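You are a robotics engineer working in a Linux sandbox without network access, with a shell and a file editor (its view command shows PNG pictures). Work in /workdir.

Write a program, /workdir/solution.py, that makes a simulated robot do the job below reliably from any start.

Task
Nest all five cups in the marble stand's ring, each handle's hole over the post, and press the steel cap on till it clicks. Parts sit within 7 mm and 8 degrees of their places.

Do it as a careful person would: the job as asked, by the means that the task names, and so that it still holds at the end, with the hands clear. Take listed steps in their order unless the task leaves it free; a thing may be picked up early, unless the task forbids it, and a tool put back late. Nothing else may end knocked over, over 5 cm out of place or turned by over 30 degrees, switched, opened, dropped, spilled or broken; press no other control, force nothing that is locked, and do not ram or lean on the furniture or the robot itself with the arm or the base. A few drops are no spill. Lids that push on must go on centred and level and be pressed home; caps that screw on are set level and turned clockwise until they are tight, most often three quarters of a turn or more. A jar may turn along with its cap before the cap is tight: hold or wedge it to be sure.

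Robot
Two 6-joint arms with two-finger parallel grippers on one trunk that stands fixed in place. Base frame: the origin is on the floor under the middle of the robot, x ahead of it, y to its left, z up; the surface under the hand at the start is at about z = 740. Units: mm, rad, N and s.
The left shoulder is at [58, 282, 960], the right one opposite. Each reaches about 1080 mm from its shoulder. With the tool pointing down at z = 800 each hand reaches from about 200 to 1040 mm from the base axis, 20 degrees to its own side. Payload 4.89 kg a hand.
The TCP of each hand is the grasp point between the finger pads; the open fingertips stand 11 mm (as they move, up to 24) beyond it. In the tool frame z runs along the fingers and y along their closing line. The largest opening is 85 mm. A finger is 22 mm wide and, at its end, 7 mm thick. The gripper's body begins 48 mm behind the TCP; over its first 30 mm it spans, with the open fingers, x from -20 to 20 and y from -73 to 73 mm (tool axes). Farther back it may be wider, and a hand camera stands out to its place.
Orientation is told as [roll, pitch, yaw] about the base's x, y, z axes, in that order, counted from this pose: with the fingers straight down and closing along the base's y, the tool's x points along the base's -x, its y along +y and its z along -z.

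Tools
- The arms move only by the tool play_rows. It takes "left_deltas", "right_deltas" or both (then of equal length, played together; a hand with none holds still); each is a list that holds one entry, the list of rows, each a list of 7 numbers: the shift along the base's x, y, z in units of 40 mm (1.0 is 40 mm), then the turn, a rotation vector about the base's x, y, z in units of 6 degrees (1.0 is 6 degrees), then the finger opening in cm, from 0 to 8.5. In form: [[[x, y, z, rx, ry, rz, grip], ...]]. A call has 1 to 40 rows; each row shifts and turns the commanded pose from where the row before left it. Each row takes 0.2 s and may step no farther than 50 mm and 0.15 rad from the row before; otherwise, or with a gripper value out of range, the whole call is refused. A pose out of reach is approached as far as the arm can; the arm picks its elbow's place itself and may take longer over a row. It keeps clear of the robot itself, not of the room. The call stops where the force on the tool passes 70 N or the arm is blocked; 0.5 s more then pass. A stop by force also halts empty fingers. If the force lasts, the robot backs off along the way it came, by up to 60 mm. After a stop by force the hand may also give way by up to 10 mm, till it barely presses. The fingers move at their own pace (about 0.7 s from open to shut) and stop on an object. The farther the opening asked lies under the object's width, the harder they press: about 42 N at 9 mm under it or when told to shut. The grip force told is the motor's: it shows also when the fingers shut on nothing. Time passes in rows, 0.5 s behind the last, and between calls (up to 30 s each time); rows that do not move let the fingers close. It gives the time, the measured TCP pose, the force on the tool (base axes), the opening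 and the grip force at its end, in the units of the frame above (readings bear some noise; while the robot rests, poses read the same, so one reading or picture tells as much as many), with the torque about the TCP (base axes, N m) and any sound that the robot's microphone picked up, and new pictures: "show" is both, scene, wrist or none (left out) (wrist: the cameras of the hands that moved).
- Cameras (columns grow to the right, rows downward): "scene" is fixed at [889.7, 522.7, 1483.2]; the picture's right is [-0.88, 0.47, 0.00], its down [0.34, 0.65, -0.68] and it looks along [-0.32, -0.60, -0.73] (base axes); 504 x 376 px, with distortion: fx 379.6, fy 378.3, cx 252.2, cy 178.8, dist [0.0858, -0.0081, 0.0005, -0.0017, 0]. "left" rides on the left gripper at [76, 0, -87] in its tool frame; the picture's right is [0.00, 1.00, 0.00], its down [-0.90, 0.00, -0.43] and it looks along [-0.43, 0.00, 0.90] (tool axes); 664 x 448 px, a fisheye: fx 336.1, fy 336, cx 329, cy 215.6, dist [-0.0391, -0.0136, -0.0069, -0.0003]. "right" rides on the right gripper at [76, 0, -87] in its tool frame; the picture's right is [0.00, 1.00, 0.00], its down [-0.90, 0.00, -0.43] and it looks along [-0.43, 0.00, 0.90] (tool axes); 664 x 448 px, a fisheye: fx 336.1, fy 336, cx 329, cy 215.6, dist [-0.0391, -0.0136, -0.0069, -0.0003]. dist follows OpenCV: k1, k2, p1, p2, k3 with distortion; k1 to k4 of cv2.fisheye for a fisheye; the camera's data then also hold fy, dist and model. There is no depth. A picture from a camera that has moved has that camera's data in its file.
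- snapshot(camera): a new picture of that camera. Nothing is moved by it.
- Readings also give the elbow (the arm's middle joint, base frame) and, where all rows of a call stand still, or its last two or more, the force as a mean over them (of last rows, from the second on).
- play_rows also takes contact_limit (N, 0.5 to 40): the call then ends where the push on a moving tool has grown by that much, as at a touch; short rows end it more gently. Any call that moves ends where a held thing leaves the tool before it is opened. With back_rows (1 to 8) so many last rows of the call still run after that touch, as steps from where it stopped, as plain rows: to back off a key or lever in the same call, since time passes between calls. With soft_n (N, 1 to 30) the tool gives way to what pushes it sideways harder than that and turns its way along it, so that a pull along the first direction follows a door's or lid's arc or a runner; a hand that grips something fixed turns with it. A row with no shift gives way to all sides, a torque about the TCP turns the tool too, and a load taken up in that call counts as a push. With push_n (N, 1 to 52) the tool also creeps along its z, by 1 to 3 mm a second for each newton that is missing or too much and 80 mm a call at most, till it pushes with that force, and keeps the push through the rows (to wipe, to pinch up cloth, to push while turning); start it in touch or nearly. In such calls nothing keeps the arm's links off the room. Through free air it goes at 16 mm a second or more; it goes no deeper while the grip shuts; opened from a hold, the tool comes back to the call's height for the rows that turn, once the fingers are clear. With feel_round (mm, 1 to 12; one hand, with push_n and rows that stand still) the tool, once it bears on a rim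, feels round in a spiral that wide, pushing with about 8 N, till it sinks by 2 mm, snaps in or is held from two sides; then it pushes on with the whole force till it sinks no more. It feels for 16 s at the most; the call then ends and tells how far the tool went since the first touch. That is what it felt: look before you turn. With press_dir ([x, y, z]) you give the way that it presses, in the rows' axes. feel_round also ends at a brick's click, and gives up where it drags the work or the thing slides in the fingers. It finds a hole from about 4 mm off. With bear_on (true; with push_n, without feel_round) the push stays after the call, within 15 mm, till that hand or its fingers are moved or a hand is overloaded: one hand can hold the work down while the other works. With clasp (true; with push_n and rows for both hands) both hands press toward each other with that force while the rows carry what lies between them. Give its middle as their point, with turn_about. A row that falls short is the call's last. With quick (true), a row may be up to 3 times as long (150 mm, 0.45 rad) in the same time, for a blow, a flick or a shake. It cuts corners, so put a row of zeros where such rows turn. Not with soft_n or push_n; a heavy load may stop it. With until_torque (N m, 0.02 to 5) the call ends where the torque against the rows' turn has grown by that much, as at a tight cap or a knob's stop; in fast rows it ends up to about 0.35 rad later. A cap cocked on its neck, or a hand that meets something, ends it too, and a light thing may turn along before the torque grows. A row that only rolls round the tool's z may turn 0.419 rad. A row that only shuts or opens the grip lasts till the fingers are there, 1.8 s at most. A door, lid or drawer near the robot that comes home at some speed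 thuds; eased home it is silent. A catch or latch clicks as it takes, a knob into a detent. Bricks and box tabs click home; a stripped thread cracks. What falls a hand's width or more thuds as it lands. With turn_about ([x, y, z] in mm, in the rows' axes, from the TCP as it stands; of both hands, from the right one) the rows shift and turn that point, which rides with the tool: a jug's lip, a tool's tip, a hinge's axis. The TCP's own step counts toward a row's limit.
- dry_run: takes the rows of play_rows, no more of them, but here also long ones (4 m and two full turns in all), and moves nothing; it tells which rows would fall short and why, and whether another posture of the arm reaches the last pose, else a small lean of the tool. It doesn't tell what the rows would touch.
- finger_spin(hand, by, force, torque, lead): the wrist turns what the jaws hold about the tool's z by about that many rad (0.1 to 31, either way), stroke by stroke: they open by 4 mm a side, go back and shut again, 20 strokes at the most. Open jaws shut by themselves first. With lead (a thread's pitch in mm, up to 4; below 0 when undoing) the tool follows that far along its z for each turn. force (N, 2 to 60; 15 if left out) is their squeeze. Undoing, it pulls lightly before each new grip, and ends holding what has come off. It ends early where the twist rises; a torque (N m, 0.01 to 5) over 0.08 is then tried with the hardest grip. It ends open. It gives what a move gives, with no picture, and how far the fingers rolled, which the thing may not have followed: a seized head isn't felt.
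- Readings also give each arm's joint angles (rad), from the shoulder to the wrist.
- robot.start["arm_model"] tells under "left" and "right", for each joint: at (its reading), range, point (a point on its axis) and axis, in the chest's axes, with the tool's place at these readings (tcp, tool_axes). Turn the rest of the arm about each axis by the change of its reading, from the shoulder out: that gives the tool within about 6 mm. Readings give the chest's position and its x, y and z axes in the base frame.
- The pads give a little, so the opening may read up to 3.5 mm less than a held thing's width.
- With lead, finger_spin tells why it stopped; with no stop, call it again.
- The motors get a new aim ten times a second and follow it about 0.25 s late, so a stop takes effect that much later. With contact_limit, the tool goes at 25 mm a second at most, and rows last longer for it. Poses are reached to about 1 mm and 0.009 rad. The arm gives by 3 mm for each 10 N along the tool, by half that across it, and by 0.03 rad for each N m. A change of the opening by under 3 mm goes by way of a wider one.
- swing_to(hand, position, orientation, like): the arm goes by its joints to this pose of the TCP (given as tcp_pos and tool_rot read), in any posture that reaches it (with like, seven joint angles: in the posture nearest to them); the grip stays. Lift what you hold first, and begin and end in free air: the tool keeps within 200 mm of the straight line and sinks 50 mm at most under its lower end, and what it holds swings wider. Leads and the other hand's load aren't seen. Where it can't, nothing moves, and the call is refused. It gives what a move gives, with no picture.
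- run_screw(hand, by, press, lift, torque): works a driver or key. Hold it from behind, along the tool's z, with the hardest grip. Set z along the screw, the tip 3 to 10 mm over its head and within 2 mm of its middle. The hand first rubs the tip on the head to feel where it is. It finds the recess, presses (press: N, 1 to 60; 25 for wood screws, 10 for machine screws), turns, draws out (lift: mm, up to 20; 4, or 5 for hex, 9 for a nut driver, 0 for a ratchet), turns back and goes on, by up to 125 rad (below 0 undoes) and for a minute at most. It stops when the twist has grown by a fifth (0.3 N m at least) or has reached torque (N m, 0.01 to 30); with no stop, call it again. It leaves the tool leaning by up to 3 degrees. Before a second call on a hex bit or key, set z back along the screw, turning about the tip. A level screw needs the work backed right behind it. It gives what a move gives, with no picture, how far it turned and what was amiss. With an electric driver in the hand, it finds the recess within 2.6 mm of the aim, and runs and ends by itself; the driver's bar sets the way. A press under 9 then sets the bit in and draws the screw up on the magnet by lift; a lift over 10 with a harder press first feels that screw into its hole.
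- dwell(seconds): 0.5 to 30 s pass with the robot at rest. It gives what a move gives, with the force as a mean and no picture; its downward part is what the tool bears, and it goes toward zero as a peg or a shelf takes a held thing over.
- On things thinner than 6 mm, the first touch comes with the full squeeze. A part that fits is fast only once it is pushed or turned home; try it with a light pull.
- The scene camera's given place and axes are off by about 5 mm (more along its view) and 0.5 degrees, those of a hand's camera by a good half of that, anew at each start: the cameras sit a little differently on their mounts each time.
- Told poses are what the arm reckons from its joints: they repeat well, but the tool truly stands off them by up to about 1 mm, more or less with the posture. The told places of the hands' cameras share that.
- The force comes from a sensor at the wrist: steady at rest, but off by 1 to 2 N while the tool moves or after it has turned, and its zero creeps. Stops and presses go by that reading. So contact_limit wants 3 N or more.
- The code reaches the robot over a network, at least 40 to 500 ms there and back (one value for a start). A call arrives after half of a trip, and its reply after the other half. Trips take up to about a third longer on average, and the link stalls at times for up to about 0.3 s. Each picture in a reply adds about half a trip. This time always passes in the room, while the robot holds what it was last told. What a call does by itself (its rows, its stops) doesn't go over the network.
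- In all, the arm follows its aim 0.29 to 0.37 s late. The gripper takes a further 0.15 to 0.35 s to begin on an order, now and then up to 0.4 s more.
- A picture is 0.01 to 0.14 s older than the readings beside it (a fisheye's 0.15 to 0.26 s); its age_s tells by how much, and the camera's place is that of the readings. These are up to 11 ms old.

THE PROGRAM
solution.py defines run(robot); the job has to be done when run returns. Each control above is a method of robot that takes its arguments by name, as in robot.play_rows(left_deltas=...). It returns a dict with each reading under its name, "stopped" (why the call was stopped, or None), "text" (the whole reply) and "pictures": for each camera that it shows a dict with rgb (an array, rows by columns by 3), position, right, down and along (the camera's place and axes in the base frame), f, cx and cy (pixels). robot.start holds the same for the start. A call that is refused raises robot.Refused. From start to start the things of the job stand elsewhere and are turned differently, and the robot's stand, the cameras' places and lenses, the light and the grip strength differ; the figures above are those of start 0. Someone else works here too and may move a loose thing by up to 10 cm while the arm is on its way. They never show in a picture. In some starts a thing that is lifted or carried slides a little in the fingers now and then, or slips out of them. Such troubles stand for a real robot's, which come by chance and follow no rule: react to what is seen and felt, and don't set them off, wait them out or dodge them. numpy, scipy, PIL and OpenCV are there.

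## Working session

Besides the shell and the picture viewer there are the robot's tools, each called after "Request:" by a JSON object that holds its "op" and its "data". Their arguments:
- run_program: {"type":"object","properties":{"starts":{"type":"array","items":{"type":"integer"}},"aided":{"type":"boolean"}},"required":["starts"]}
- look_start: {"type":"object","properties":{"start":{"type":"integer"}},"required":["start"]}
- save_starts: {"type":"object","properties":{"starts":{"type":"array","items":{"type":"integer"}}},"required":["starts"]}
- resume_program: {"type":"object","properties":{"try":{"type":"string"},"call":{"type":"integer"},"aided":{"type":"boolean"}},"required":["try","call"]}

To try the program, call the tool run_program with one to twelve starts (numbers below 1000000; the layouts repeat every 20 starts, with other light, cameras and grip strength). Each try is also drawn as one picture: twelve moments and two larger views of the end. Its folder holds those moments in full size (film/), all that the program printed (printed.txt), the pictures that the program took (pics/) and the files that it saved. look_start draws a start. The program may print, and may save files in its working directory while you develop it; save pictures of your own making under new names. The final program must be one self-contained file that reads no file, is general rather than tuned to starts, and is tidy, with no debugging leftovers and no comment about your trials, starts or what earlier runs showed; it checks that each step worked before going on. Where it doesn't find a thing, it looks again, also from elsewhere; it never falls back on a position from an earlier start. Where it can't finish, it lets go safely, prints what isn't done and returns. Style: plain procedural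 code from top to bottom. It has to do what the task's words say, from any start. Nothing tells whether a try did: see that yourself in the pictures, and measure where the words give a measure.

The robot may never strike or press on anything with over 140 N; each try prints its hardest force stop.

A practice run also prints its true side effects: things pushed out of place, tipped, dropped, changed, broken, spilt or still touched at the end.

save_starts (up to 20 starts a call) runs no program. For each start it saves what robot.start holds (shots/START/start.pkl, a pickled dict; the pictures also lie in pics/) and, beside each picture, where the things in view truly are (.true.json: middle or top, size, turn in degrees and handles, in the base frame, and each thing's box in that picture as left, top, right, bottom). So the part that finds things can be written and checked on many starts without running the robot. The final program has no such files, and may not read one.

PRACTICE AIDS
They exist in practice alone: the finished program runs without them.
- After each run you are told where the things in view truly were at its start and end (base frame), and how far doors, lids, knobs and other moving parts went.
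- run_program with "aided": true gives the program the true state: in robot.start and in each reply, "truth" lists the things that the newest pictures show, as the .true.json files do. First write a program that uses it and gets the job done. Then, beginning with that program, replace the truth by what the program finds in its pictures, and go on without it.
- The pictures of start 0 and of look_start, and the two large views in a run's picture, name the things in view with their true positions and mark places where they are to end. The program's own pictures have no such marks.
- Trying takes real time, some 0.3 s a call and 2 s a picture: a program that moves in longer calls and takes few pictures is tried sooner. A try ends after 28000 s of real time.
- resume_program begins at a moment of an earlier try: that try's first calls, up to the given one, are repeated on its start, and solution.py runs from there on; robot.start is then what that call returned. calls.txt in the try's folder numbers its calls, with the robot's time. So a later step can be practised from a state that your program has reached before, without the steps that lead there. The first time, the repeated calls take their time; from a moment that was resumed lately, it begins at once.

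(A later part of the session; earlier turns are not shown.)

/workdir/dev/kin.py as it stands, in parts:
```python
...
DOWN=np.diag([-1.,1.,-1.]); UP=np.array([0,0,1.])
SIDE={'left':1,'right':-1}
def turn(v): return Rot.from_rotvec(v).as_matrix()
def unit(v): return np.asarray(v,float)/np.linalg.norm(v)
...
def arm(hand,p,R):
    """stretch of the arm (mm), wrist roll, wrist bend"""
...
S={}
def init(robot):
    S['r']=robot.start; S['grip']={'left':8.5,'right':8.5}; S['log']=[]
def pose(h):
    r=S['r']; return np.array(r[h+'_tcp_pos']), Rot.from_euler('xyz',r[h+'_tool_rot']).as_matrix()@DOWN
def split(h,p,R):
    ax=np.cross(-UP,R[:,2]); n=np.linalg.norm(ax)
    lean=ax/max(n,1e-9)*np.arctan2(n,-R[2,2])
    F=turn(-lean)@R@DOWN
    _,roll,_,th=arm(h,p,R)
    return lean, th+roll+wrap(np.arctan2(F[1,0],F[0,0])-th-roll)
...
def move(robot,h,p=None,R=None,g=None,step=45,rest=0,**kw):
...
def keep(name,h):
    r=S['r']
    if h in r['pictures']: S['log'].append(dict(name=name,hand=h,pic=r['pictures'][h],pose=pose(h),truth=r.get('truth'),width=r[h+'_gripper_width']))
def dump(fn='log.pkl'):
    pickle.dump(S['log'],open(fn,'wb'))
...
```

Request:
{"op": "run_program", "data": {"starts": [4,24,44,64,84,104], "aided": true}}

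```text
start 4: the program ran to its end; ended at 101 s after 55 calls; force stops 0; side effects: none; picture: runs/006_start4/film.png
truly, at the start (base frame, mm): marble cup stand middle [717.0, -2.0, 788.0], turned -74.0 degrees; black nesting cup middle [824.0, -222.0, 768.0], turned 19.0 degrees; blue nesting cup middle [883.0, 81.0, 763.0], turned 1.0 degrees; purple nesting cup middle [534.0, 280.0, 768.0], turned 76.0 degrees; pink nesting cup middle [529.0, 3.0, 763.0], turned 164.0 degrees; white nesting cup middle [604.0, 252.0, 768.0], turned -99.0 degrees; steel end cap middle [667.0, -276.0, 757.0], turned 163.0 degrees; green drying mat middle [637.0, 223.0, 742.0], turned -98.0 degrees; stand pillar middle [618.0, 402.0, 789.0], turned -90.0 degrees; wafer roll middle [666.0, 402.0, 783.0], turned -90.0 degrees; stand pillar middle [566.0, 402.0, 789.0], turned -90.0 degrees; wafer roll middle [702.0, 402.0, 783.0], turned -90.0 degrees; wafer roll middle [738.0, 402.0, 783.0], turned -90.0 degrees; wafer roll middle [774.0, 402.0, 783.0], turned -90.0 degrees; cream drying mat middle [725.0, -231.0, 742.0], turned -89.0 degrees; topping board middle [701.0, 450.0, 755.0], turned -90.0 degrees
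truly, at the end (base frame, mm): marble cup stand middle [717.0, -2.0, 788.0], turned -74.0 degrees; black nesting cup middle [825.0, -222.0, 768.0], turned 19.0 degrees; blue nesting cup middle [881.0, 81.0, 763.0], turned 1.0 degrees; purple nesting cup middle [534.0, 280.0, 768.0], turned 76.0 degrees; pink nesting cup middle [529.0, 3.0, 763.0], turned 164.0 degrees; white nesting cup middle [604.0, 251.0, 768.0], turned -99.0 degrees; steel end cap middle [667.0, -276.0, 757.0], turned 163.0 degrees; green drying mat middle [637.0, 223.0, 742.0], turned -98.0 degrees; stand pillar middle [618.0, 402.0, 789.0], turned -90.0 degrees; stand pillar middle [566.0, 402.0, 789.0], turned -90.0 degrees; wafer roll middle [666.0, 402.0, 783.0], turned -90.0 degrees; wafer roll middle [702.0, 402.0, 783.0], turned -90.0 degrees; wafer roll middle [738.0, 402.0, 783.0], turned -90.0 degrees; wafer roll middle [774.0, 402.0, 783.0], turned -90.0 degrees; topping board middle [701.0, 450.0, 755.0], turned -90.0 degrees; pink ice cream ball middle [576.0, 490.0, 771.0], turned -20.0 degrees
, 1)] []
    [-100, -100, 100] 20.6 14.0 20.5 [-0.2, -0.7, -1.2] [([724.0, -303.0, 869.0], -15.0, 0)] []
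    [0, 0, 100] 22.7 14.0 20.8 [0.1, -0.4, -0.1] [([824.0, -221.0, 867.0], 19.0, 1)] []
    [0, 0, 1] 24.3 14.0 20.8 [0.7, 0.2, -0.2] [([825.0, -222.0, 769.0], 19.0, 0)] []
blue 14.0 20.6 [([880.0, 81.0, 763.0], 2.0, 0)]
    [0, 0, 30] 39.5 14.0 20.5 [0.5, 0.6, 0.0] [([880.0, 80.0, 791.0], 2.0, 0)] []
    [0, 0, 30] 40.7 14.0 20.4 [0.2, 0.3, -0.4] [([880.0, 81.0, 792.0], 2.0, 0)] []
    [0, 0, 100] 42.0 14.0 19.9 [0.6, 0.3, 0.0] [([881.0, 81.0, 862.0], 1.0, 0)] []
    [0, 0, 100] 43.2 14.0 20.4 [0.2, -0.3, -0.4] [([880.0, 80.0, 862.0], 2.0, 1)] []
    [-100, 0, 100] 45.2 14.0 20.6 [0.7, 2.0, -2.2] [([786.0, 63.0, 862.0], 35.0, 0)] []
    [-100, -100, 100] 48.1 14.0 21.0 [0.3, -1.8, 1.8] [([786.0, -1.0, 861.0], -33.0, 1)] []
    [0, 0, 100] 50.1 14.0 20.9 [-0.4, -0.5, -0.4] [([880.0, 81.0, 862.0], 1.0, 1)] []
    [0, 0, 1] 51.7 14.0 21.2 [0.1, -0.1, 0.7] [([881.0, 81.0, 764.0], 1.0, 0)] []
pink 14.0 21.5 [([530.0, 3.0, 763.0], 164.0, 0)]
    [0, 0, 30] 62.6 14.0 20.5 [0.5, -0.9, 0.4] [([530.0, 2.0, 794.0], 164.0, 0)] []
    [0, 0, 30] 63.8 14.0 20.4 [0.1, -0.5, 1.0] [([530.0, 3.0, 794.0], 164.0, 0)] []
    [0, 0, 100] 65.2 14.0 20.9 [0.4, -1.1, 0.2] [([528.0, 3.0, 862.0], 164.0, 4)] []
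    [0, 0, 100] 66.3 14.0 20.4 [0.4, -0.9, 0.0] [([528.0, 3.0, 861.0], 164.0, 4)] []
    [-100, 0, 100] 68.3 14.0 20.7 [1.0, 1.0, -1.0] [([428.0, 17.0, 861.0], -162.0, 4)] []
    [-100, -100, 100] 71.1 14.0 20.6 [0.5, -2.9, 2.7] [([421.0, -108.0, 861.0], 130.0, 4)] []
    [0, 0, 100] 73.0 14.0 20.6 [0.4, -1.7, 0.4] [([529.0, 4.0, 861.0], 164.0, 4)] []
    [0, 0, 1] 74.6 14.0 20.8 [1.1, -0.9, 3.7] [([529.0, 3.0, 765.0], 164.0, 2)] []
white 14.0 20.8 [([604.0, 252.0, 768.0], -99.0, 0)]
    [0, 0, 30] 86.1 14.0 20.9 [0.3, -6.2, 4.1] [([604.0, 252.0, 797.0], -99.0, 1)] []
    [0, 0, 30] 87.3 14.0 21.3 [0.6, -6.2, 4.0] [([604.0, 252.0, 798.0], -99.0, 1)] []
    [0, 0, 100] 88.7 14.0 21.1 [0.8, -6.3, 4.1] [([604.0, 252.0, 868.0], -99.0, 0)] []
    [0, 0, 100] 89.8 14.0 21.4 [0.5, -6.0, 4.8] [([604.0, 252.0, 867.0], -99.0, 0)] []
    [-100, 0, 100] 91.8 14.0 20.7 [1.0, -4.1, 3.3] [([493.0, 249.0, 866.0], -65.0, 3)] []
    [-100, -100, 100] 94.6 14.0 20.8 [0.6, -6.8, 5.3] [([514.0, 146.0, 866.0], -133.0, 3)] []
    [0, 0, 100] 96.5 14.0 21.1 [0.2, -6.5, 4.9] [([603.0, 251.0, 866.0], -99.0, 3)] []
    [0, 0, 1] 98.1 14.0 21.0 [0.6, -6.5, 5.2] [([604.0, 251.0, 768.0], -99.0, 0)] []

start 24: the program ran to its end; ended at 96 s after 49 calls; force stops 0; side effects: none; picture: runs/006_start24/film.png
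truly, at the start (base frame, mm): marble cup stand middle [717.0, -2.0, 788.0], turned -74.0 degrees; black nesting cup middle [824.0, -222.0, 768.0], turned 19.0 degrees; blue nesting cup middle [883.0, 82.0, 763.0], turned 1.0 degrees; purple nesting cup middle [534.0, 280.0, 768.0], turned 76.0 degrees; pink nesting cup middle [529.0, 3.0, 763.0], turned 164.0 degrees; white nesting cup middle [604.0, 252.0, 768.0], turned -99.0 degrees; steel end cap middle [668.0, -275.0, 757.0], turned 163.0 degrees; green drying mat middle [637.0, 223.0, 742.0], turned -98.0 degrees; cream drying mat middle [725.0, -231.0, 742.0], turned -89.0 degrees; stand pillar middle [566.0, 402.0, 789.0], turned -90.0 degrees; stand pillar middle [618.0, 402.0, 789.0], turned -90.0 degrees; wafer roll middle [666.0, 402.0, 783.0], turned -90.0 degrees; wafer roll middle [702.0, 402.0, 783.0], turned -90.0 degrees; checked dishcloth middle [651.0, -650.0, 742.0], its own corners [[514.0, -521.0, 741.0], [513.0, -781.0, 741.0], [790.0, -786.0, 741.0], [785.0, -514.0, 741.0]], 97% lying open; wafer roll middle [738.0, 402.0, 783.0], turned -90.0 degrees; wafer roll middle [774.0, 402.0, 783.0], turned -90.0 degrees
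truly, at the end (base frame, mm): marble cup stand middle [717.0, -2.0, 788.0], turned -74.0 degrees; black nesting cup middle [826.0, -221.0, 768.0], turned 19.0 degrees; blue nesting cup middle [883.0, 81.0, 763.0], turned 1.0 degrees; purple nesting cup middle [534.0, 280.0, 768.0], turned 76.0 degrees; pink nesting cup middle [514.0, 9.0, 763.0], turned 161.0 degrees; white nesting cup middle [605.0, 250.0, 768.0], turned -98.0 degrees; steel end cap middle [668.0, -275.0, 757.0], turned 163.0 degrees; green drying mat middle [637.0, 223.0, 742.0], turned -98.0 degrees; stand pillar middle [618.0, 402.0, 789.0], turned -90.0 degrees; stand pillar middle [566.0, 402.0, 789.0], turned -90.0 degrees; wafer roll middle [666.0, 402.0, 783.0], turned -90.0 degrees; wafer roll middle [702.0, 402.0, 783.0], turned -90.0 degrees; wafer roll middle [738.0, 402.0, 783.0], turned -90.0 degrees; wafer roll middle [774.0, 402.0, 783.0], turned -90.0 degrees; topping board middle [701.0, 450.0, 755.0], turned -90.0 degrees; pink ice cream ball middle [576.0, 490.0, 771.0], turned -20.0 degrees
14.2 14.1 41.8 [-1.7, -0.2, -1.1] [([824.0, -220.0, 799.0], 19.0, 0)] []
    [0, 0, 30] 15.4 14.1 41.9 [-0.7, 0.3, -1.3] [([825.0, -222.0, 799.0], 19.0, 0)] []
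    [0, 0, 100] 16.9 14.1 41.7 [-0.9, 0.1, -0.6] [([824.0, -222.0, 869.0], 19.0, 0)] []
    [0, 0, 100] 18.1 14.1 41.6 [-0.9, -0.3, -0.8] [([824.0, -221.0, 870.0], 19.0, 0)] []
    [-100, 0, 100] 20.1 14.1 42.4 [-3.2, 0.4, -0.4] [([736.0, -239.0, 868.0], 54.0, 0)] []
    [-100, -100, 100] 23.0 14.1 41.7 [1.0, -0.1, -1.4] [([724.0, -301.0, 869.0], -16.0, 0)] []
    [0, 0, 100] 25.0 14.1 41.7 [-1.4, -0.4, -0.7] [([824.0, -221.0, 869.0], 19.0, 0)] []
    [0, 0, 1] 26.7 14.1 41.6 [-0.7, 0.3, -0.2] [([825.0, -222.0, 770.0], 19.0, 0)] []
blue 14.1 41.8 [([883.0, 83.0, 763.0], 1.0, 0)]
    [0, 0, 30] 42.1 14.1 41.8 [0.1, -0.1, -1.2] [([883.0, 81.0, 792.0], 1.0, 1)] []
    [0, 0, 30] 43.3 14.1 42.1 [0.2, 0.0, -1.2] [([883.0, 81.0, 792.0], 1.0, 1)] []
    [0, 0, 100] 44.8 14.1 41.6 [-0.1, -0.1, -1.2] [([883.0, 82.0, 863.0], 1.0, 1)] []
    [0, 0, 100] 46.0 14.1 41.5 [0.0, 0.1, -1.3] [([883.0, 82.0, 862.0], 1.0, 0)] []
    [-100, 0, 100] 48.0 14.1 41.8 [0.2, -1.3, -1.9] [([790.0, 66.0, 859.0], 35.0, 4)] []
    [-100, -100, 100] 51.0 14.1 41.9 [0.6, 1.7, 0.3] [([789.0, -3.0, 860.0], -34.0, 4)] []
    [0, 0, 100] 53.1 14.1 41.7 [-0.1, 0.1, -0.8] [([885.0, 82.0, 859.0], 1.0, 4)] []
    [0, 0, 1] 54.7 14.1 41.9 [0.9, 0.2, 4.0] [([883.0, 81.0, 764.0], 1.0, 1)] []
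pink 14.1 41.6 [([529.0, 3.0, 763.0], 164.0, 0)]
    [0, 0, 30] 67.5 6.4 1.4 [0.7, 1.0, -0.7] [([511.0, 7.0, 763.0], 164.0, 5)] []
stopped stopped in row 2 (left hand): the held thing left the tool; the commanded pose is now the measured one
    [0, 0, 30] 68.6 0.0 33.6 [1.0, 1.1, 0.1] [([514.0, 9.0, 763.0], 161.0, 0)] []
white 14.1 42.1 [([605.0, 252.0, 768.0], -99.0, 0)]
    [0, 0, 30] 80.1 14.1 42.1 [2.5, 4.1, 2.4] [([603.0, 252.0, 798.0], -99.0, 0)] []
    [0, 0, 30] 81.4 14.1 42.1 [2.6, 4.1, 2.3] [([603.0, 252.0, 798.0], -99.0, 0)] []
    [0, 0, 100] 82.8 14.1 41.8 [2.7, 3.3, 1.9] [([604.0, 252.0, 868.0], -99.0, 0)] []
    [0, 0, 100] 84.0 14.1 41.4 [3.0, 3.6, 2.5] [([604.0, 253.0, 867.0], -99.0, 0)] []
    [-100, 0, 100] 86.1 14.1 41.8 [2.2, 2.7, 0.7] [([493.0, 249.0, 866.0], -65.0, 4)] []
    [-100, -100, 100] 88.9 14.1 41.5 [2.4, 4.6, 3.0] [([514.0, 146.0, 866.0], -133.0, 4)] []
    [0, 0, 100] 90.9 14.1 41.6 [2.7, 3.2, 2.0] [([604.0, 251.0, 866.0], -99.0, 4)] []
    [0, 0, 1] 92.5 14.1 41.8 [1.0, 0.8, 11.1] [([604.0, 251.0, 770.0], -99.0, 2)] []

start 44: the program ran to its end; ended at 100 s after 55 calls; force stops 0; side effects: none; picture: runs/006_start44/film.png
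truly, at the start (base frame, mm): marble cup stand middle [717.0, -2.0, 788.0], turned -74.0 degrees; black nesting cup middle [824.0, -222.0, 768.0], turned 19.0 degrees; blue nesting cup middle [883.0, 81.0, 763.0], turned 1.0 degrees; purple nesting cup middle [534.0, 280.0, 768.0], turned 76.0 degrees; pink nesting cup middle [529.0, 3.0, 763.0], turned 164.0 degrees; white nesting cup middle [604.0, 252.0, 768.0], turned -99.0 degrees; steel end cap middle [667.0, -276.0, 757.0], turned 163.0 degrees; green drying mat middle [637.0, 223.0, 742.0], turned -98.0 degrees; wafer roll middle [666.0, 402.0, 783.0], turned -90.0 degrees; wafer roll middle [702.0, 402.0, 783.0], turned -90.0 degrees; stand pillar middle [618.0, 402.0, 789.0], turned -90.0 degrees; wafer roll middle [738.0, 402.0, 783.0], turned -90.0 degrees; wafer roll middle [774.0, 402.0, 783.0], turned -90.0 degrees; stand pillar middle [566.0, 402.0, 789.0], turned -90.0 degrees; topping board middle [701.0, 450.0, 755.0], turned -90.0 degrees; purple ice cream ball middle [646.0, 490.0, 771.0], turned 120.0 degrees
truly, at the end (base frame, mm): marble cup stand middle [717.0, -2.0, 788.0], turned -74.0 degrees; black nesting cup middle [751.0, -229.0, 768.0], turned 15.0 degrees; blue nesting cup middle [883.0, 81.0, 763.0], turned 1.0 degrees; purple nesting cup middle [534.0, 280.0, 768.0], turned 76.0 degrees; pink nesting cup middle [501.0, -15.0, 758.0], turned 156.0 degrees; white nesting cup middle [604.0, 250.0, 768.0], turned -99.0 degrees; steel end cap middle [667.0, -276.0, 757.0], turned 163.0 degrees; green drying mat middle [637.0, 223.0, 742.0], turned -98.0 degrees; stand pillar middle [618.0, 402.0, 789.0], turned -90.0 degrees; stand pillar middle [566.0, 402.0, 789.0], turned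 -90.0 degrees; wafer roll middle [666.0, 402.0, 783.0], turned -90.0 degrees; wafer roll middle [702.0, 402.0, 783.0], turned -90.0 degrees; wafer roll middle [738.0, 402.0, 783.0], turned -90.0 degrees; wafer roll middle [774.0, 402.0, 783.0], turned -90.0 degrees; topping board middle [701.0, 450.0, 755.0], turned -90.0 degrees; pink ice cream ball middle [576.0, 490.0, 771.0], turned -20.0 degrees
1, -0.3, -1.7] [([751.0, -229.0, 768.0], 15.0, 0)] []
    [0, 0, 1] 25.3 0.0 30.4 [0.0, -0.1, -1.5] [([751.0, -229.0, 768.0], 15.0, 0)] []
blue 14.0 37.8 [([883.0, 81.0, 763.0], 1.0, 0)]
    [0, 0, 30] 40.8 14.0 38.1 [0.1, -0.1, -0.5] [([883.0, 81.0, 792.0], 1.0, 0)] []
    [0, 0, 30] 41.9 14.0 37.8 [0.5, -0.1, -1.1] [([883.0, 81.0, 792.0], 1.0, 0)] []
    [0, 0, 100] 43.2 14.0 37.7 [0.1, -0.1, -0.6] [([883.0, 81.0, 863.0], 1.0, 0)] []
    [0, 0, 100] 44.3 14.0 37.8 [0.4, -0.2, -0.6] [([883.0, 81.0, 862.0], 1.0, 0)] []
    [-100, 0, 100] 46.2 14.0 37.5 [0.3, -0.4, 1.9] [([788.0, 65.0, 862.0], 35.0, 1)] []
    [-100, -100, 100] 49.1 14.0 38.4 [0.2, 0.5, -2.9] [([788.0, -3.0, 863.0], -33.0, 0)] []
    [0, 0, 100] 51.0 14.0 38.1 [0.1, 0.1, -0.4] [([883.0, 82.0, 862.0], 1.0, 1)] []
    [0, 0, 1] 52.5 14.0 37.5 [0.2, 0.0, -0.1] [([883.0, 81.0, 764.0], 1.0, 0)] []
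pink 14.0 38.1 [([530.0, 3.0, 763.0], 164.0, 0)]
    [0, 0, 30] 62.9 14.0 37.9 [-0.1, 0.2, -2.1] [([529.0, 3.0, 793.0], 164.0, 0)] []
    [0, 0, 30] 64.0 14.0 37.4 [-0.2, 0.2, -1.5] [([528.0, 3.0, 793.0], 164.0, 0)] []
    [0, 0, 100] 65.3 14.0 37.9 [0.4, 0.4, -1.7] [([529.0, 3.0, 863.0], 164.0, 0)] []
    [0, 0, 100] 66.5 14.0 37.6 [-0.3, 0.0, -1.9] [([529.0, 3.0, 864.0], 164.0, 0)] []
    [-100, 0, 100] 68.4 14.0 38.4 [0.6, -0.5, 0.8] [([429.0, 16.0, 863.0], -162.0, 0)] []
    [-100, -100, 100] 71.1 14.0 37.4 [-0.3, 0.6, -4.0] [([422.0, -109.0, 863.0], 130.0, 0)] []
    [0, 0, 100] 73.0 0.0 19.8 [-0.3, 0.2, -1.0] [([501.0, -9.0, 758.0], 157.0, 62)] ['heard: thud']
stopped stopped in row 2 (left hand): the held thing left the tool; the commanded pose is now the measured one
    [0, 0, 1] 74.0 0.0 30.9 [1.0, 0.2, -1.7] [([501.0, -15.0, 758.0], 156.0, 90)] []
white 14.0 38.1 [([604.0, 252.0, 768.0], -98.0, 0)]
    [0, 0, 30] 84.7 14.0 37.7 [0.1, 0.9, -7.3] [([604.0, 252.0, 798.0], -99.0, 1)] []
    [0, 0, 30] 85.8 14.0 37.6 [0.0, 1.1, -6.9] [([604.0, 252.0, 798.0], -99.0, 0)] []
    [0, 0, 100] 87.1 14.0 37.3 [-0.3, 0.7, -7.2] [([604.0, 252.0, 868.0], -99.0, 1)] []
    [0, 0, 100] 88.2 14.0 37.3 [0.1, 0.5, -6.6] [([604.0, 252.0, 868.0], -99.0, 0)] []
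    [-100, 0, 100] 90.1 14.0 37.8 [0.5, 0.3, -5.0] [([492.0, 250.0, 868.0], -65.0, 0)] []
    [-100, -100, 100] 92.8 14.0 38.1 [-0.3, 0.9, -8.0] [([514.0, 145.0, 866.0], -133.0, 4)] []
    [0, 0, 100] 94.8 14.0 37.5 [-0.2, 0.5, -6.6] [([604.0, 251.0, 866.0], -99.0, 4)] []
    [0, 0, 1] 96.3 14.0 37.8 [-1.8, -1.2, 0.0] [([604.0, 251.0, 770.0], -99.0, 2)] []

start 64: the program ran to its end; ended at 102 s after 55 calls; force stops 0; side effects: none; picture: runs/006_start64/film.png
truly, at the start (base frame, mm): marble cup stand middle [717.0, -2.0, 788.0], turned -74.0 degrees; black nesting cup middle [824.0, -222.0, 768.0], turned 19.0 degrees; blue nesting cup middle [883.0, 82.0, 763.0], turned 1.0 degrees; purple nesting cup middle [534.0, 280.0, 768.0], turned 76.0 degrees; pink nesting cup middle [529.0, 3.0, 763.0], turned 164.0 degrees; white nesting cup middle [604.0, 252.0, 768.0], turned -99.0 degrees; steel end cap middle [668.0, -275.0, 757.0], turned 163.0 degrees; green drying mat middle [637.0, 223.0, 742.0], turned -98.0 degrees; stand pillar middle [618.0, 402.0, 789.0], turned -90.0 degrees; stand pillar middle [566.0, 402.0, 789.0], turned -90.0 degrees; wafer roll middle [666.0, 402.0, 783.0], turned -90.0 degrees; wafer roll middle [702.0, 402.0, 783.0], turned -90.0 degrees; cream drying mat middle [725.0, -231.0, 742.0], turned -89.0 degrees; wafer roll middle [738.0, 402.0, 783.0], turned -90.0 degrees; wafer roll middle [774.0, 402.0, 783.0], turned -90.0 degrees; topping board middle [701.0, 450.0, 755.0], turned -90.0 degrees
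truly, at the end (base frame, mm): marble cup stand middle [717.0, -2.0, 788.0], turned -74.0 degrees; black nesting cup middle [825.0, -223.0, 768.0], turned 19.0 degrees; blue nesting cup middle [884.0, 81.0, 763.0], turned 1.0 degrees; purple nesting cup middle [534.0, 280.0, 768.0], turned 76.0 degrees; pink nesting cup middle [528.0, 3.0, 763.0], turned 164.0 degrees; white nesting cup middle [604.0, 252.0, 768.0], turned -99.0 degrees; steel end cap middle [668.0, -275.0, 757.0], turned 163.0 degrees; green drying mat middle [637.0, 223.0, 742.0], turned -98.0 degrees; stand pillar middle [618.0, 402.0, 789.0], turned -90.0 degrees; stand pillar middle [566.0, 402.0, 789.0], turned -90.0 degrees; wafer roll middle [666.0, 402.0, 783.0], turned -90.0 degrees; wafer roll middle [702.0, 402.0, 783.0], turned -90.0 degrees; wafer roll middle [738.0, 402.0, 783.0], turned -90.0 degrees; wafer roll middle [774.0, 402.0, 783.0], turned -90.0 degrees; topping board middle [701.0, 450.0, 755.0], turned -90.0 degrees; pink ice cream ball middle [576.0, 490.0, 771.0], turned -20.0 degrees
22.6 14.1 26.6 [0.4, 1.2, -0.2] [([724.0, -302.0, 869.0], -15.0, 0)] []
    [0, 0, 100] 24.6 14.1 26.4 [0.0, -1.1, -1.7] [([824.0, -222.0, 867.0], 19.0, 0)] []
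    [0, 0, 1] 26.1 14.1 26.2 [0.1, -1.0, -1.2] [([824.0, -223.0, 769.0], 19.0, 0)] []
blue 14.1 26.5 [([883.0, 82.0, 763.0], 1.0, 0)]
    [0, 0, 30] 40.9 14.1 26.9 [-0.1, -0.8, -1.1] [([884.0, 82.0, 792.0], 1.0, 0)] []
    [0, 0, 30] 42.0 14.1 26.7 [-0.3, -0.8, -0.6] [([884.0, 82.0, 792.0], 1.0, 0)] []
    [0, 0, 100] 43.4 14.1 27.0 [-0.4, -0.7, -0.4] [([884.0, 81.0, 863.0], 1.0, 0)] []
    [0, 0, 100] 44.5 14.1 27.1 [-0.3, -1.2, -1.1] [([884.0, 82.0, 863.0], 1.0, 0)] []
    [-100, 0, 100] 46.5 14.1 26.8 [-0.5, -0.4, 2.1] [([788.0, 66.0, 862.0], 35.0, 0)] []
    [-100, -100, 100] 49.4 14.1 26.9 [-0.8, -0.5, -3.5] [([789.0, -2.0, 862.0], -33.0, 0)] []
    [0, 0, 100] 51.4 14.1 26.8 [-0.9, -0.3, -0.8] [([883.0, 82.0, 863.0], 1.0, 1)] []
    [0, 0, 1] 52.9 14.1 27.2 [-0.7, -1.2, -0.3] [([884.0, 82.0, 764.0], 1.0, 0)] []
pink 14.1 27.1 [([529.0, 2.0, 763.0], 164.0, 0)]
    [0, 0, 30] 63.9 14.1 26.8 [0.0, -0.3, -1.7] [([529.0, 4.0, 794.0], 164.0, 0)] []
    [0, 0, 30] 65.0 14.1 26.5 [-0.2, -0.3, -2.0] [([529.0, 2.0, 794.0], 164.0, 0)] []
    [0, 0, 100] 66.4 14.1 26.5 [0.7, -0.5, -1.4] [([529.0, 3.0, 863.0], 164.0, 0)] []
    [0, 0, 100] 67.6 14.1 26.7 [0.2, -0.2, -1.8] [([529.0, 3.0, 864.0], 164.0, 0)] []
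    [-100, 0, 100] 69.5 14.1 26.3 [0.4, 0.9, 1.3] [([429.0, 16.0, 863.0], -162.0, 0)] []
    [-100, -100, 100] 72.3 14.1 26.9 [0.5, 0.3, -4.1] [([421.0, -109.0, 864.0], 130.0, 0)] []
    [0, 0, 100] 74.3 14.1 26.6 [-0.2, -0.4, -1.4] [([530.0, 4.0, 864.0], 164.0, 0)] []
    [0, 0, 1] 75.8 14.1 27.3 [0.2, -0.6, -1.2] [([529.0, 3.0, 764.0], 164.0, 0)] []
white 14.1 26.7 [([604.0, 252.0, 768.0], -98.0, 0)]
    [0, 0, 30] 86.6 14.1 26.5 [0.9, -0.3, -8.6] [([605.0, 253.0, 797.0], -99.0, 0)] []
    [0, 0, 30] 87.8 14.1 26.8 [0.0, -0.5, -7.6] [([604.0, 253.0, 797.0], -98.0, 0)] []
    [0, 0, 100] 89.1 14.1 27.1 [0.0, -0.7, -7.7] [([604.0, 252.0, 867.0], -99.0, 0)] []
    [0, 0, 100] 90.3 14.1 27.3 [0.0, -0.4, -8.0] [([604.0, 253.0, 867.0], -98.0, 0)] []
    [-100, 0, 100] 92.2 14.1 26.5 [0.4, -0.8, -6.2] [([491.0, 251.0, 867.0], -65.0, 0)] []
    [-100, -100, 100] 95.0 14.1 26.7 [-0.4, 0.2, -10.2] [([516.0, 147.0, 869.0], -133.0, 1)] []
    [0, 0, 100] 96.9 14.1 26.5 [-0.2, -0.6, -8.0] [([604.0, 253.0, 867.0], -99.0, 0)] []
    [0, 0, 1] 98.5 14.1 27.0 [-0.4, -0.9, -7.2] [([604.0, 253.0, 769.0], -99.0, 0)] []

start 84: the program ran to its end; ended at 105 s after 55 calls; force stops 0; side effects: none; picture: runs/006_start84/film.png
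truly, at the start (base frame, mm): marble cup stand middle [717.0, -2.0, 788.0], turned -74.0 degrees; black nesting cup middle [824.0, -222.0, 768.0], turned 19.0 degrees; blue nesting cup middle [883.0, 82.0, 763.0], turned 1.0 degrees; purple nesting cup middle [534.0, 280.0, 768.0], turned 76.0 degrees; pink nesting cup middle [529.0, 3.0, 763.0], turned 164.0 degrees; white nesting cup middle [604.0, 252.0, 768.0], turned -99.0 degrees; steel end cap middle [668.0, -275.0, 757.0], turned 163.0 degrees; green drying mat middle [637.0, 223.0, 742.0], turned -98.0 degrees; stand pillar middle [566.0, 402.0, 789.0], turned -90.0 degrees; stand pillar middle [618.0, 402.0, 789.0], turned -90.0 degrees; wafer roll middle [666.0, 402.0, 783.0], turned -90.0 degrees; wafer roll middle [702.0, 402.0, 783.0], turned -90.0 degrees; wafer roll middle [738.0, 402.0, 783.0], turned -90.0 degrees; cream drying mat middle [725.0, -231.0, 742.0], turned -89.0 degrees; wafer roll middle [774.0, 402.0, 783.0], turned -90.0 degrees; pink ice cream ball middle [576.0, 490.0, 771.0], turned -20.0 degrees
truly, at the end (base frame, mm): marble cup stand middle [717.0, -2.0, 788.0], turned -74.0 degrees; black nesting cup middle [825.0, -222.0, 768.0], turned 19.0 degrees; blue nesting cup middle [884.0, 83.0, 763.0], turned 1.0 degrees; purple nesting cup middle [534.0, 280.0, 768.0], turned 76.0 degrees; pink nesting cup middle [529.0, 3.0, 763.0], turned 164.0 degrees; white nesting cup middle [605.0, 250.0, 768.0], turned -98.0 degrees; steel end cap middle [668.0, -275.0, 757.0], turned 163.0 degrees; green drying mat middle [637.0, 223.0, 742.0], turned -98.0 degrees; stand pillar middle [618.0, 402.0, 789.0], turned -90.0 degrees; stand pillar middle [566.0, 402.0, 789.0], turned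 -90.0 degrees; wafer roll middle [666.0, 402.0, 783.0], turned -90.0 degrees; wafer roll middle [702.0, 402.0, 783.0], turned -90.0 degrees; wafer roll middle [738.0, 402.0, 783.0], turned -90.0 degrees; wafer roll middle [774.0, 402.0, 783.0], turned -90.0 degrees; topping board middle [701.0, 450.0, 755.0], turned -90.0 degrees; purple ice cream ball middle [646.0, 490.0, 771.0], turned 120.0 degrees
0)] []
    [-100, -100, 100] 19.4 14.0 26.5 [-0.2, 0.3, 0.4] [([724.0, -302.0, 868.0], -15.0, 0)] []
    [0, 0, 100] 22.1 14.0 27.2 [0.9, 1.0, -0.4] [([824.0, -221.0, 865.0], 19.0, 2)] []
    [0, 0, 1] 23.6 14.0 26.5 [2.3, 1.2, 3.2] [([825.0, -222.0, 769.0], 19.0, 1)] []
blue 14.0 26.6 [([883.0, 82.0, 763.0], 1.0, 0)]
    [0, 0, 30] 40.8 14.0 26.5 [-0.3, -0.6, -2.0] [([884.0, 83.0, 794.0], 1.0, 1)] []
    [0, 0, 30] 41.9 14.0 26.9 [0.2, -0.3, -1.3] [([883.0, 83.0, 794.0], 1.0, 0)] []
    [0, 0, 100] 43.1 14.0 26.4 [0.3, -0.9, -1.2] [([884.0, 83.0, 864.0], 1.0, 0)] []
    [0, 0, 100] 44.2 14.0 27.0 [0.6, 0.3, -0.7] [([884.0, 83.0, 864.0], 1.0, 0)] []
    [-100, 0, 100] 46.0 14.0 26.8 [-2.1, -0.9, -0.6] [([789.0, 67.0, 864.0], 36.0, 1)] []
    [-100, -100, 100] 48.9 14.0 26.8 [2.4, 1.0, -1.7] [([788.0, -1.0, 864.0], -33.0, 0)] []
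    [0, 0, 100] 50.8 14.0 26.9 [-1.1, -0.7, -1.0] [([883.0, 83.0, 864.0], 1.0, 0)] []
    [0, 0, 1] 52.2 14.0 26.6 [-0.9, 0.2, -1.2] [([883.0, 83.0, 765.0], 1.0, 0)] []
pink 0.0 21.6 [([529.0, 3.0, 763.0], 164.0, 0)]
    [0, 0, 30] 64.5 0.0 21.6 [-7.6, -3.0, 0.5] [([529.0, 3.0, 763.0], 164.0, 0)] []
    [0, 0, 30] 65.5 0.0 21.8 [-7.8, -2.6, 0.1] [([529.0, 3.0, 763.0], 164.0, 0)] []
    [0, 0, 100] 66.8 0.0 21.4 [-8.2, -3.3, -0.1] [([529.0, 3.0, 763.0], 164.0, 0)] []
    [0, 0, 100] 67.9 0.0 22.0 [-8.1, -3.0, 0.3] [([529.0, 3.0, 763.0], 164.0, 0)] []
    [-100, 0, 100] 69.7 0.0 21.5 [-8.0, -2.8, 0.0] [([529.0, 3.0, 763.0], 164.0, 0)] []
    [-100, -100, 100] 72.4 0.0 22.3 [-7.6, -2.1, 0.9] [([529.0, 3.0, 763.0], 164.0, 0)] []
    [0, 0, 100] 74.2 0.0 21.9 [-8.3, -2.6, 0.6] [([529.0, 3.0, 763.0], 164.0, 0)] []
    [0, 0, 1] 75.7 0.0 21.8 [-7.8, -2.9, 1.2] [([529.0, 3.0, 763.0], 164.0, 0)] []
white 14.0 26.8 [([605.0, 252.0, 768.0], -99.0, 1)]
    [0, 0, 30] 90.5 14.0 26.7 [6.8, 2.4, -1.8] [([604.0, 253.0, 798.0], -99.0, 2)] []
    [0, 0, 30] 91.6 14.0 26.3 [6.8, 2.7, -1.5] [([604.0, 253.0, 798.0], -99.0, 2)] []
    [0, 0, 100] 92.9 14.0 26.9 [6.4, 2.1, -1.0] [([604.0, 252.0, 869.0], -100.0, 1)] []
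    [0, 0, 100] 93.9 14.0 26.4 [6.5, 2.4, -1.0] [([604.0, 252.0, 868.0], -99.0, 2)] []
    [-100, 0, 100] 95.8 14.0 27.3 [4.7, 1.6, -1.6] [([493.0, 250.0, 867.0], -65.0, 2)] []
    [-100, -100, 100] 98.5 14.0 26.7 [7.8, 3.5, -2.3] [([514.0, 145.0, 866.0], -133.0, 3)] []
    [0, 0, 100] 100.3 14.0 26.9 [6.8, 2.9, -1.4] [([604.0, 252.0, 867.0], -99.0, 2)] []
    [0, 0, 1] 101.8 14.0 26.8 [5.6, -0.3, 5.3] [([605.0, 250.0, 769.0], -99.0, 2)] []

start 104: the program ran to its end; ended at 121 s after 55 calls; force stops 0; side effects: none; picture: runs/006_start104/film.png
truly, at the start (base frame, mm): marble cup stand middle [717.0, -2.0, 788.0], turned -74.0 degrees; black nesting cup middle [824.0, -222.0, 768.0], turned 19.0 degrees; blue nesting cup middle [883.0, 82.0, 763.0], turned 1.0 degrees; purple nesting cup middle [534.0, 280.0, 768.0], turned 76.0 degrees; pink nesting cup middle [529.0, 3.0, 763.0], turned 164.0 degrees; white nesting cup middle [604.0, 252.0, 768.0], turned -99.0 degrees; steel end cap middle [668.0, -275.0, 757.0], turned 163.0 degrees; green drying mat middle [637.0, 223.0, 742.0], turned -98.0 degrees; stand pillar middle [566.0, 402.0, 789.0], turned -90.0 degrees; stand pillar middle [618.0, 402.0, 789.0], turned -90.0 degrees; cream drying mat middle [725.0, -231.0, 742.0], turned -89.0 degrees; wafer roll middle [666.0, 402.0, 783.0], turned -90.0 degrees; wafer roll middle [702.0, 402.0, 783.0], turned -90.0 degrees; wafer roll middle [738.0, 402.0, 783.0], turned -90.0 degrees; pink ice cream ball middle [576.0, 490.0, 771.0], turned -20.0 degrees; wafer roll middle [774.0, 402.0, 783.0], turned -90.0 degrees
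truly, at the end (base frame, mm): marble cup stand middle [717.0, -2.0, 788.0], turned -74.0 degrees; black nesting cup middle [789.0, -248.0, 768.0], turned 8.0 degrees; blue nesting cup middle [884.0, 82.0, 763.0], turned 1.0 degrees; purple nesting cup middle [534.0, 280.0, 768.0], turned 76.0 degrees; pink nesting cup middle [529.0, 3.0, 763.0], turned 164.0 degrees; white nesting cup middle [604.0, 252.0, 768.0], turned -99.0 degrees; steel end cap middle [668.0, -275.0, 757.0], turned 163.0 degrees; green drying mat middle [637.0, 223.0, 742.0], turned -98.0 degrees; stand pillar middle [618.0, 402.0, 789.0], turned -90.0 degrees; stand pillar middle [566.0, 402.0, 789.0], turned -90.0 degrees; wafer roll middle [666.0, 402.0, 783.0], turned -90.0 degrees; wafer roll middle [702.0, 402.0, 783.0], turned -90.0 degrees; wafer roll middle [738.0, 402.0, 783.0], turned -90.0 degrees; wafer roll middle [774.0, 402.0, 783.0], turned -90.0 degrees; topping board middle [701.0, 450.0, 755.0], turned -90.0 degrees; purple ice cream ball middle [646.0, 490.0, 771.0], turned 120.0 degrees
32.4 [-0.2, -0.1, -0.3] [([789.0, -248.0, 768.0], 8.0, 0)] ['heard: thud']
stopped stopped in row 1 (right hand): the held thing left the tool; the commanded pose is now the measured one
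    [0, 0, 1] 27.8 0.0 32.4 [0.4, 0.8, 0.4] [([789.0, -248.0, 768.0], 8.0, 0)] []
blue 14.0 41.3 [([883.0, 82.0, 763.0], 1.0, 0)]
    [0, 0, 30] 44.2 14.0 40.8 [0.2, 0.2, -0.6] [([884.0, 81.0, 794.0], 1.0, 1)] []
    [0, 0, 30] 45.6 14.0 40.4 [0.1, -0.5, -0.7] [([883.0, 82.0, 794.0], 1.0, 0)] []
    [0, 0, 100] 47.2 14.0 40.8 [-0.1, -0.3, -0.8] [([882.0, 81.0, 863.0], 1.0, 1)] []
    [0, 0, 100] 48.6 14.0 40.9 [-0.1, -0.2, -0.9] [([884.0, 82.0, 864.0], 1.0, 0)] []
    [-100, 0, 100] 50.8 14.0 41.0 [0.9, -1.0, -1.4] [([789.0, 67.0, 861.0], 35.0, 2)] []
    [-100, -100, 100] 54.0 14.0 40.6 [-0.2, 1.1, 0.6] [([790.0, -3.0, 860.0], -33.0, 5)] []
    [0, 0, 100] 56.2 14.0 40.8 [-0.3, -0.2, -0.4] [([885.0, 82.0, 861.0], 1.0, 5)] []
    [0, 0, 1] 58.0 14.0 40.8 [-0.1, 0.2, 4.6] [([884.0, 82.0, 765.0], 1.0, 2)] []
pink 0.0 33.0 [([529.0, 3.0, 763.0], 164.0, 0)]
    [0, 0, 30] 73.0 0.0 32.8 [1.8, -2.9, -2.5] [([529.0, 3.0, 763.0], 164.0, 0)] []
    [0, 0, 30] 74.4 0.0 33.2 [1.9, -3.2, -2.3] [([529.0, 3.0, 763.0], 164.0, 0)] []
    [0, 0, 100] 76.0 0.0 33.4 [1.4, -3.4, -2.5] [([529.0, 3.0, 763.0], 164.0, 0)] []
    [0, 0, 100] 77.3 0.0 33.0 [1.8, -3.3, -2.6] [([529.0, 3.0, 763.0], 164.0, 0)] []
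    [-100, 0, 100] 79.5 0.0 33.3 [2.0, -2.8, -2.0] [([529.0, 3.0, 763.0], 164.0, 0)] []
    [-100, -100, 100] 82.5 0.0 32.9 [1.6, -2.3, -2.2] [([529.0, 3.0, 763.0], 164.0, 0)] []
    [0, 0, 100] 84.7 0.0 32.6 [1.4, -3.2, -1.8] [([529.0, 3.0, 763.0], 164.0, 0)] []
    [0, 0, 1] 86.5 0.0 33.0 [1.6, -3.1, -1.8] [([529.0, 3.0, 763.0], 164.0, 0)] []
white 14.0 40.3 [([604.0, 252.0, 768.0], -99.0, 1)]
    [0, 0, 30] 103.6 14.0 40.5 [-1.2, 2.5, 1.7] [([604.0, 252.0, 797.0], -99.0, 1)] []
    [0, 0, 30] 105.0 14.0 41.3 [-1.2, 2.3, 1.6] [([604.0, 252.0, 797.0], -99.0, 1)] []
    [0, 0, 100] 106.6 14.0 41.1 [-0.8, 2.4, 0.8] [([604.0, 253.0, 867.0], -99.0, 1)] []
    [0, 0, 100] 108.0 14.0 41.2 [-1.1, 2.4, 1.3] [([603.0, 252.0, 867.0], -99.0, 1)] []
    [-100, 0, 100] 110.1 14.0 40.5 [-0.5, 2.1, 0.9] [([492.0, 250.0, 868.0], -65.0, 1)] []
    [-100, -100, 100] 113.1 14.0 41.1 [-0.9, 3.3, 1.7] [([515.0, 147.0, 868.0], -133.0, 1)] []
    [0, 0, 100] 115.3 14.0 40.3 [-1.4, 2.2, 1.6] [([605.0, 252.0, 867.0], -99.0, 1)] []
    [0, 0, 1] 117.1 14.0 40.7 [-1.1, 2.2, 1.8] [([604.0, 252.0, 768.0], -99.0, 1)] []
```

```bash
cd /workdir; grep -n -B3 -A1 "^pink" runs/006_start84/printed.txt | cut -c1-200; sed -n 26,34p runs/006_start84/calls.txt; sed -n 26,34p runs/006_start64/calls.txt; ls runs/006_start84/pics runs/006_start84/film | tr '\n' ' '; for s in 4 24 44 64 84 104; do echo $s; head -10 runs/006_start$s/printed.txt | cut -c1-150 | grep -i -E "thud|stopped|^black"; done
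```

```text
16-    [-100, -100, 100] 48.9 14.0 26.8 [2.4, 1.0, -1.7] [([788.0, -1.0, 864.0], -33.0, 0)] []
17-    [0, 0, 100] 50.8 14.0 26.9 [-1.1, -0.7, -1.0] [([883.0, 83.0, 864.0], 1.0, 0)] []
18-    [0, 0, 1] 52.2 14.0 26.6 [-0.9, 0.2, -1.2] [([883.0, 83.0, 765.0], 1.0, 0)] []
19:pink 0.0 21.6 [([529.0, 3.0, 763.0], 164.0, 0)]
20-    [0, 0, 30] 64.5 0.0 21.6 [-7.6, -3.0, 0.5] [([529.0, 3.0, 763.0], 164.0, 0)] []
26 50.8 s play_rows
27 52.2 s play_rows
28 54.1 s play_rows
29 55.2 s play_rows
30 60.0 s play_rows
31 61.4 s play_rows
32 63.4 s play_rows
33 64.5 s play_rows
34 65.5 s play_rows
26 51.4 s play_rows
27 52.9 s play_rows
28 55.1 s play_rows
29 56.2 s play_rows
30 59.0 s play_rows
31 60.6 s play_rows
32 62.8 s play_rows
33 63.9 s play_rows
34 65.0 s play_rows
runs/006_start84/film: 00_0s.png 01_13s.png 02_19s.png 03_36s.png 04_41s.png 05_52s.png 06_60s.png 07_72s.png 08_78s.png 09_92s.png 10_98s.png 11_105s.png  runs/006_start84/pics: 000_left.json 000_left.png 000_right.json 000_right.png 000_scene.json 000_scene.png 003_right.json 003_right.png 021_left.json 021_left.png 038_left.json 038_left.png 055_left.json 055_left.png 4
black 14.0 21.3 [([824.0, -222.0, 768.0], 20.0, 0)]
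24
black 14.1 41.8 [([824.0, -222.0, 768.0], 19.0, 0)]
44
black 0.0 30.5 [([751.0, -229.0, 768.0], 15.0, 0)]
64
black 14.1 26.7 [([825.0, -223.0, 768.0], 19.0, 0)]
84
black 14.0 27.0 [([824.0, -222.0, 768.0], 19.0, 0)]
104
black 14.0 41.4 [([824.0, -222.0, 768.0], 19.0, 0)]
    [0, 0, 100] 26.7 0.0 32.4 [-0.2, -0.1, -0.3] [([789.0, -248.0, 768.0], 8.0, 0)] ['heard: thud']
stopped stopped in row 1 (right hand): the held thing left the tool; the commanded pose is now the measured one
```

```bash
cd /workdir; python3 -c "
import cv2,numpy as np
a=[cv2.imread('runs/006_start84/pics/038_left.png'),cv2.resize(cv2.imread('runs/006_start84/film/06_60s.png'),(664,448))]
cv2.imwrite('pics/a.png',np.hstack(a))"; cat runs/006_start84/pics/038_left.json;echo; cat runs/006_start64/pics/038_left.json; echo;  cat runs/006_start84/pics/021_left.json; python3 -c "
import pickle
print(pickle.load(open('shots/24/start.pkl','rb'))['arm_model']['left']['range'])"
```

```text
{"position": [670.4, 456.7, 986.5], "right": [-0.3439, -0.939, 0.006], "down": [-0.8474, 0.3131, 0.4289], "along": [-0.4046, 0.1425, -0.9033], "f": 336.1, "cx": 329.0, "cy": 215.6, "fy": 336.0, "dist": [-0.0391, -0.0136, -0.0069, -0.0003], "model": "fisheye", "age_s": 0.18}

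{"position": [824.0, 83.1, 967.7], "right": [-0.0145, 0.9999, -0.0045], "down": [0.8286, 0.0145, 0.5597], "along": [0.5597, 0.0043, -0.8287], "f": 336.1, "cx": 329.0, "cy": 215.6, "fy": 336.0, "dist": [-0.0391, -0.0136, -0.0069, -0.0003], "model": "fisheye", "age_s": 0.193}[[-2.96706, 2.96706], [-1.65806, 1.95477], [0.0, 0.0], [0.03491, 2.86234], [-1.15192, 4.76475], [-2.96706, 2.96706], [-3.05433, 3.05433]]cat: runs/006_start64/pics/038_left.json: No such file or directory
```

View /workdir/pics/a.png

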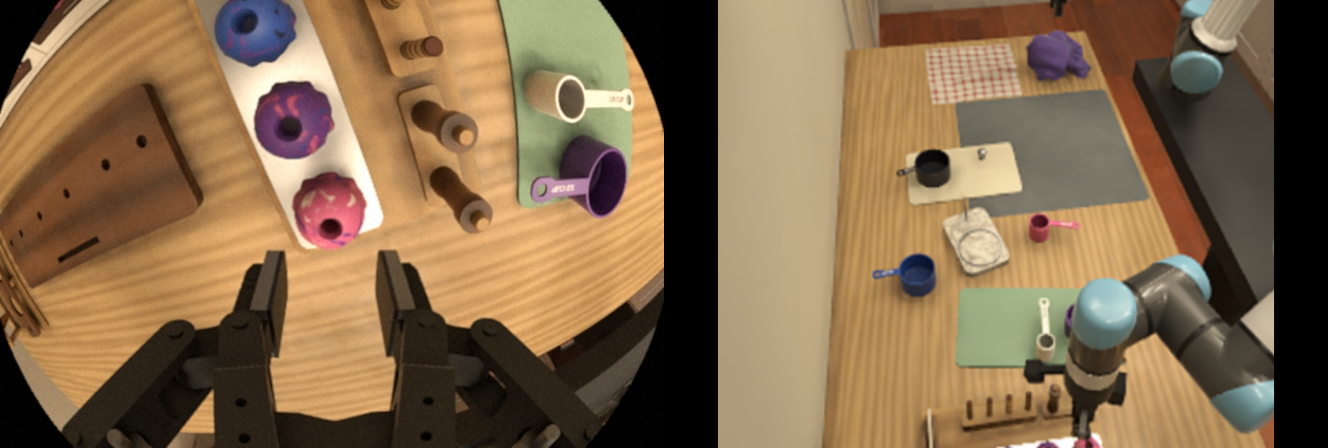

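```bash
cd /workdir; cat dev/kin.py > solution.py; cat >> solution.py <<'E'
RAD=dict(black=45.5,blue=40,purple=33,pink=24.5,white=18)
def both(robot,pl,pr):
    a=np.array(pl)-pose('left')[0]; b=np.array(pr)-pose('right')[0]
    n=int(np.ceil(max(np.linalg.norm(a),np.linalg.norm(b))/45))
    f=lambda d:[[[*map(float,d/n/40),0,0,0,8.5]]*n+[[0]*6+[8.5]]*2]
    S['r']=robot.play_rows(left_deltas=f(a),right_deltas=f(b),show='wrist')
    keep('survey','left'); keep('survey','right')
def run(robot):
    init(robot)
    T={}
    for x in (780,600,420):
        both(robot,[x,220,1030],[x,-220,1030])
        for t in S['r']['truth']:
            if 'cup' in t['name'] or ' cap' in t['name']: T[t['name'].split()[0]]=t
    park={'left':[420,420,1030],'right':[420,-420,1030]}
    last='right'; move(robot,'left',park['left'])
    for nm,t in sorted(T.items(),key=lambda kv:kv[1]['centre'][1]):
        c=np.array(t['centre']); h='left' if c[1]>0 else 'right'
        if last!=h: move(robot,last,park[last],DOWN)
        last=h
        a=np.radians(t['yaw']); ex=np.array([np.cos(a),np.sin(a),0])
        if nm=='steel': R=DOWN; p=c+UP*90
        else:
            R=turn(UP*a)@DOWN; p=c+ex*28; p[2]=890
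            if abs(arm(h,p,R)[1])>2.9: R=turn(UP*(a+np.pi))@DOWN
        while arm(h,p,R)[0]>805: p=p-5*unit([p[0]-60,p[1]-420*SIDE[h],0])
        move(robot,h,p,R,rest=2,show='wrist'); keep(nm,h)
        if nm=='marble':
            for k in (-1,1):
                R2=turn(UP*k*1.2)@DOWN; p=c+R2@np.array([-20,0,-110.])
                while arm(h,p,R2)[0]>805: p=p-5*unit([p[0]-60,p[1]-420*SIDE[h],0])
                move(robot,h,p,R2,rest=2,show='wrist'); keep(nm,h)
    dump()
E
```

```text
(no output)
```

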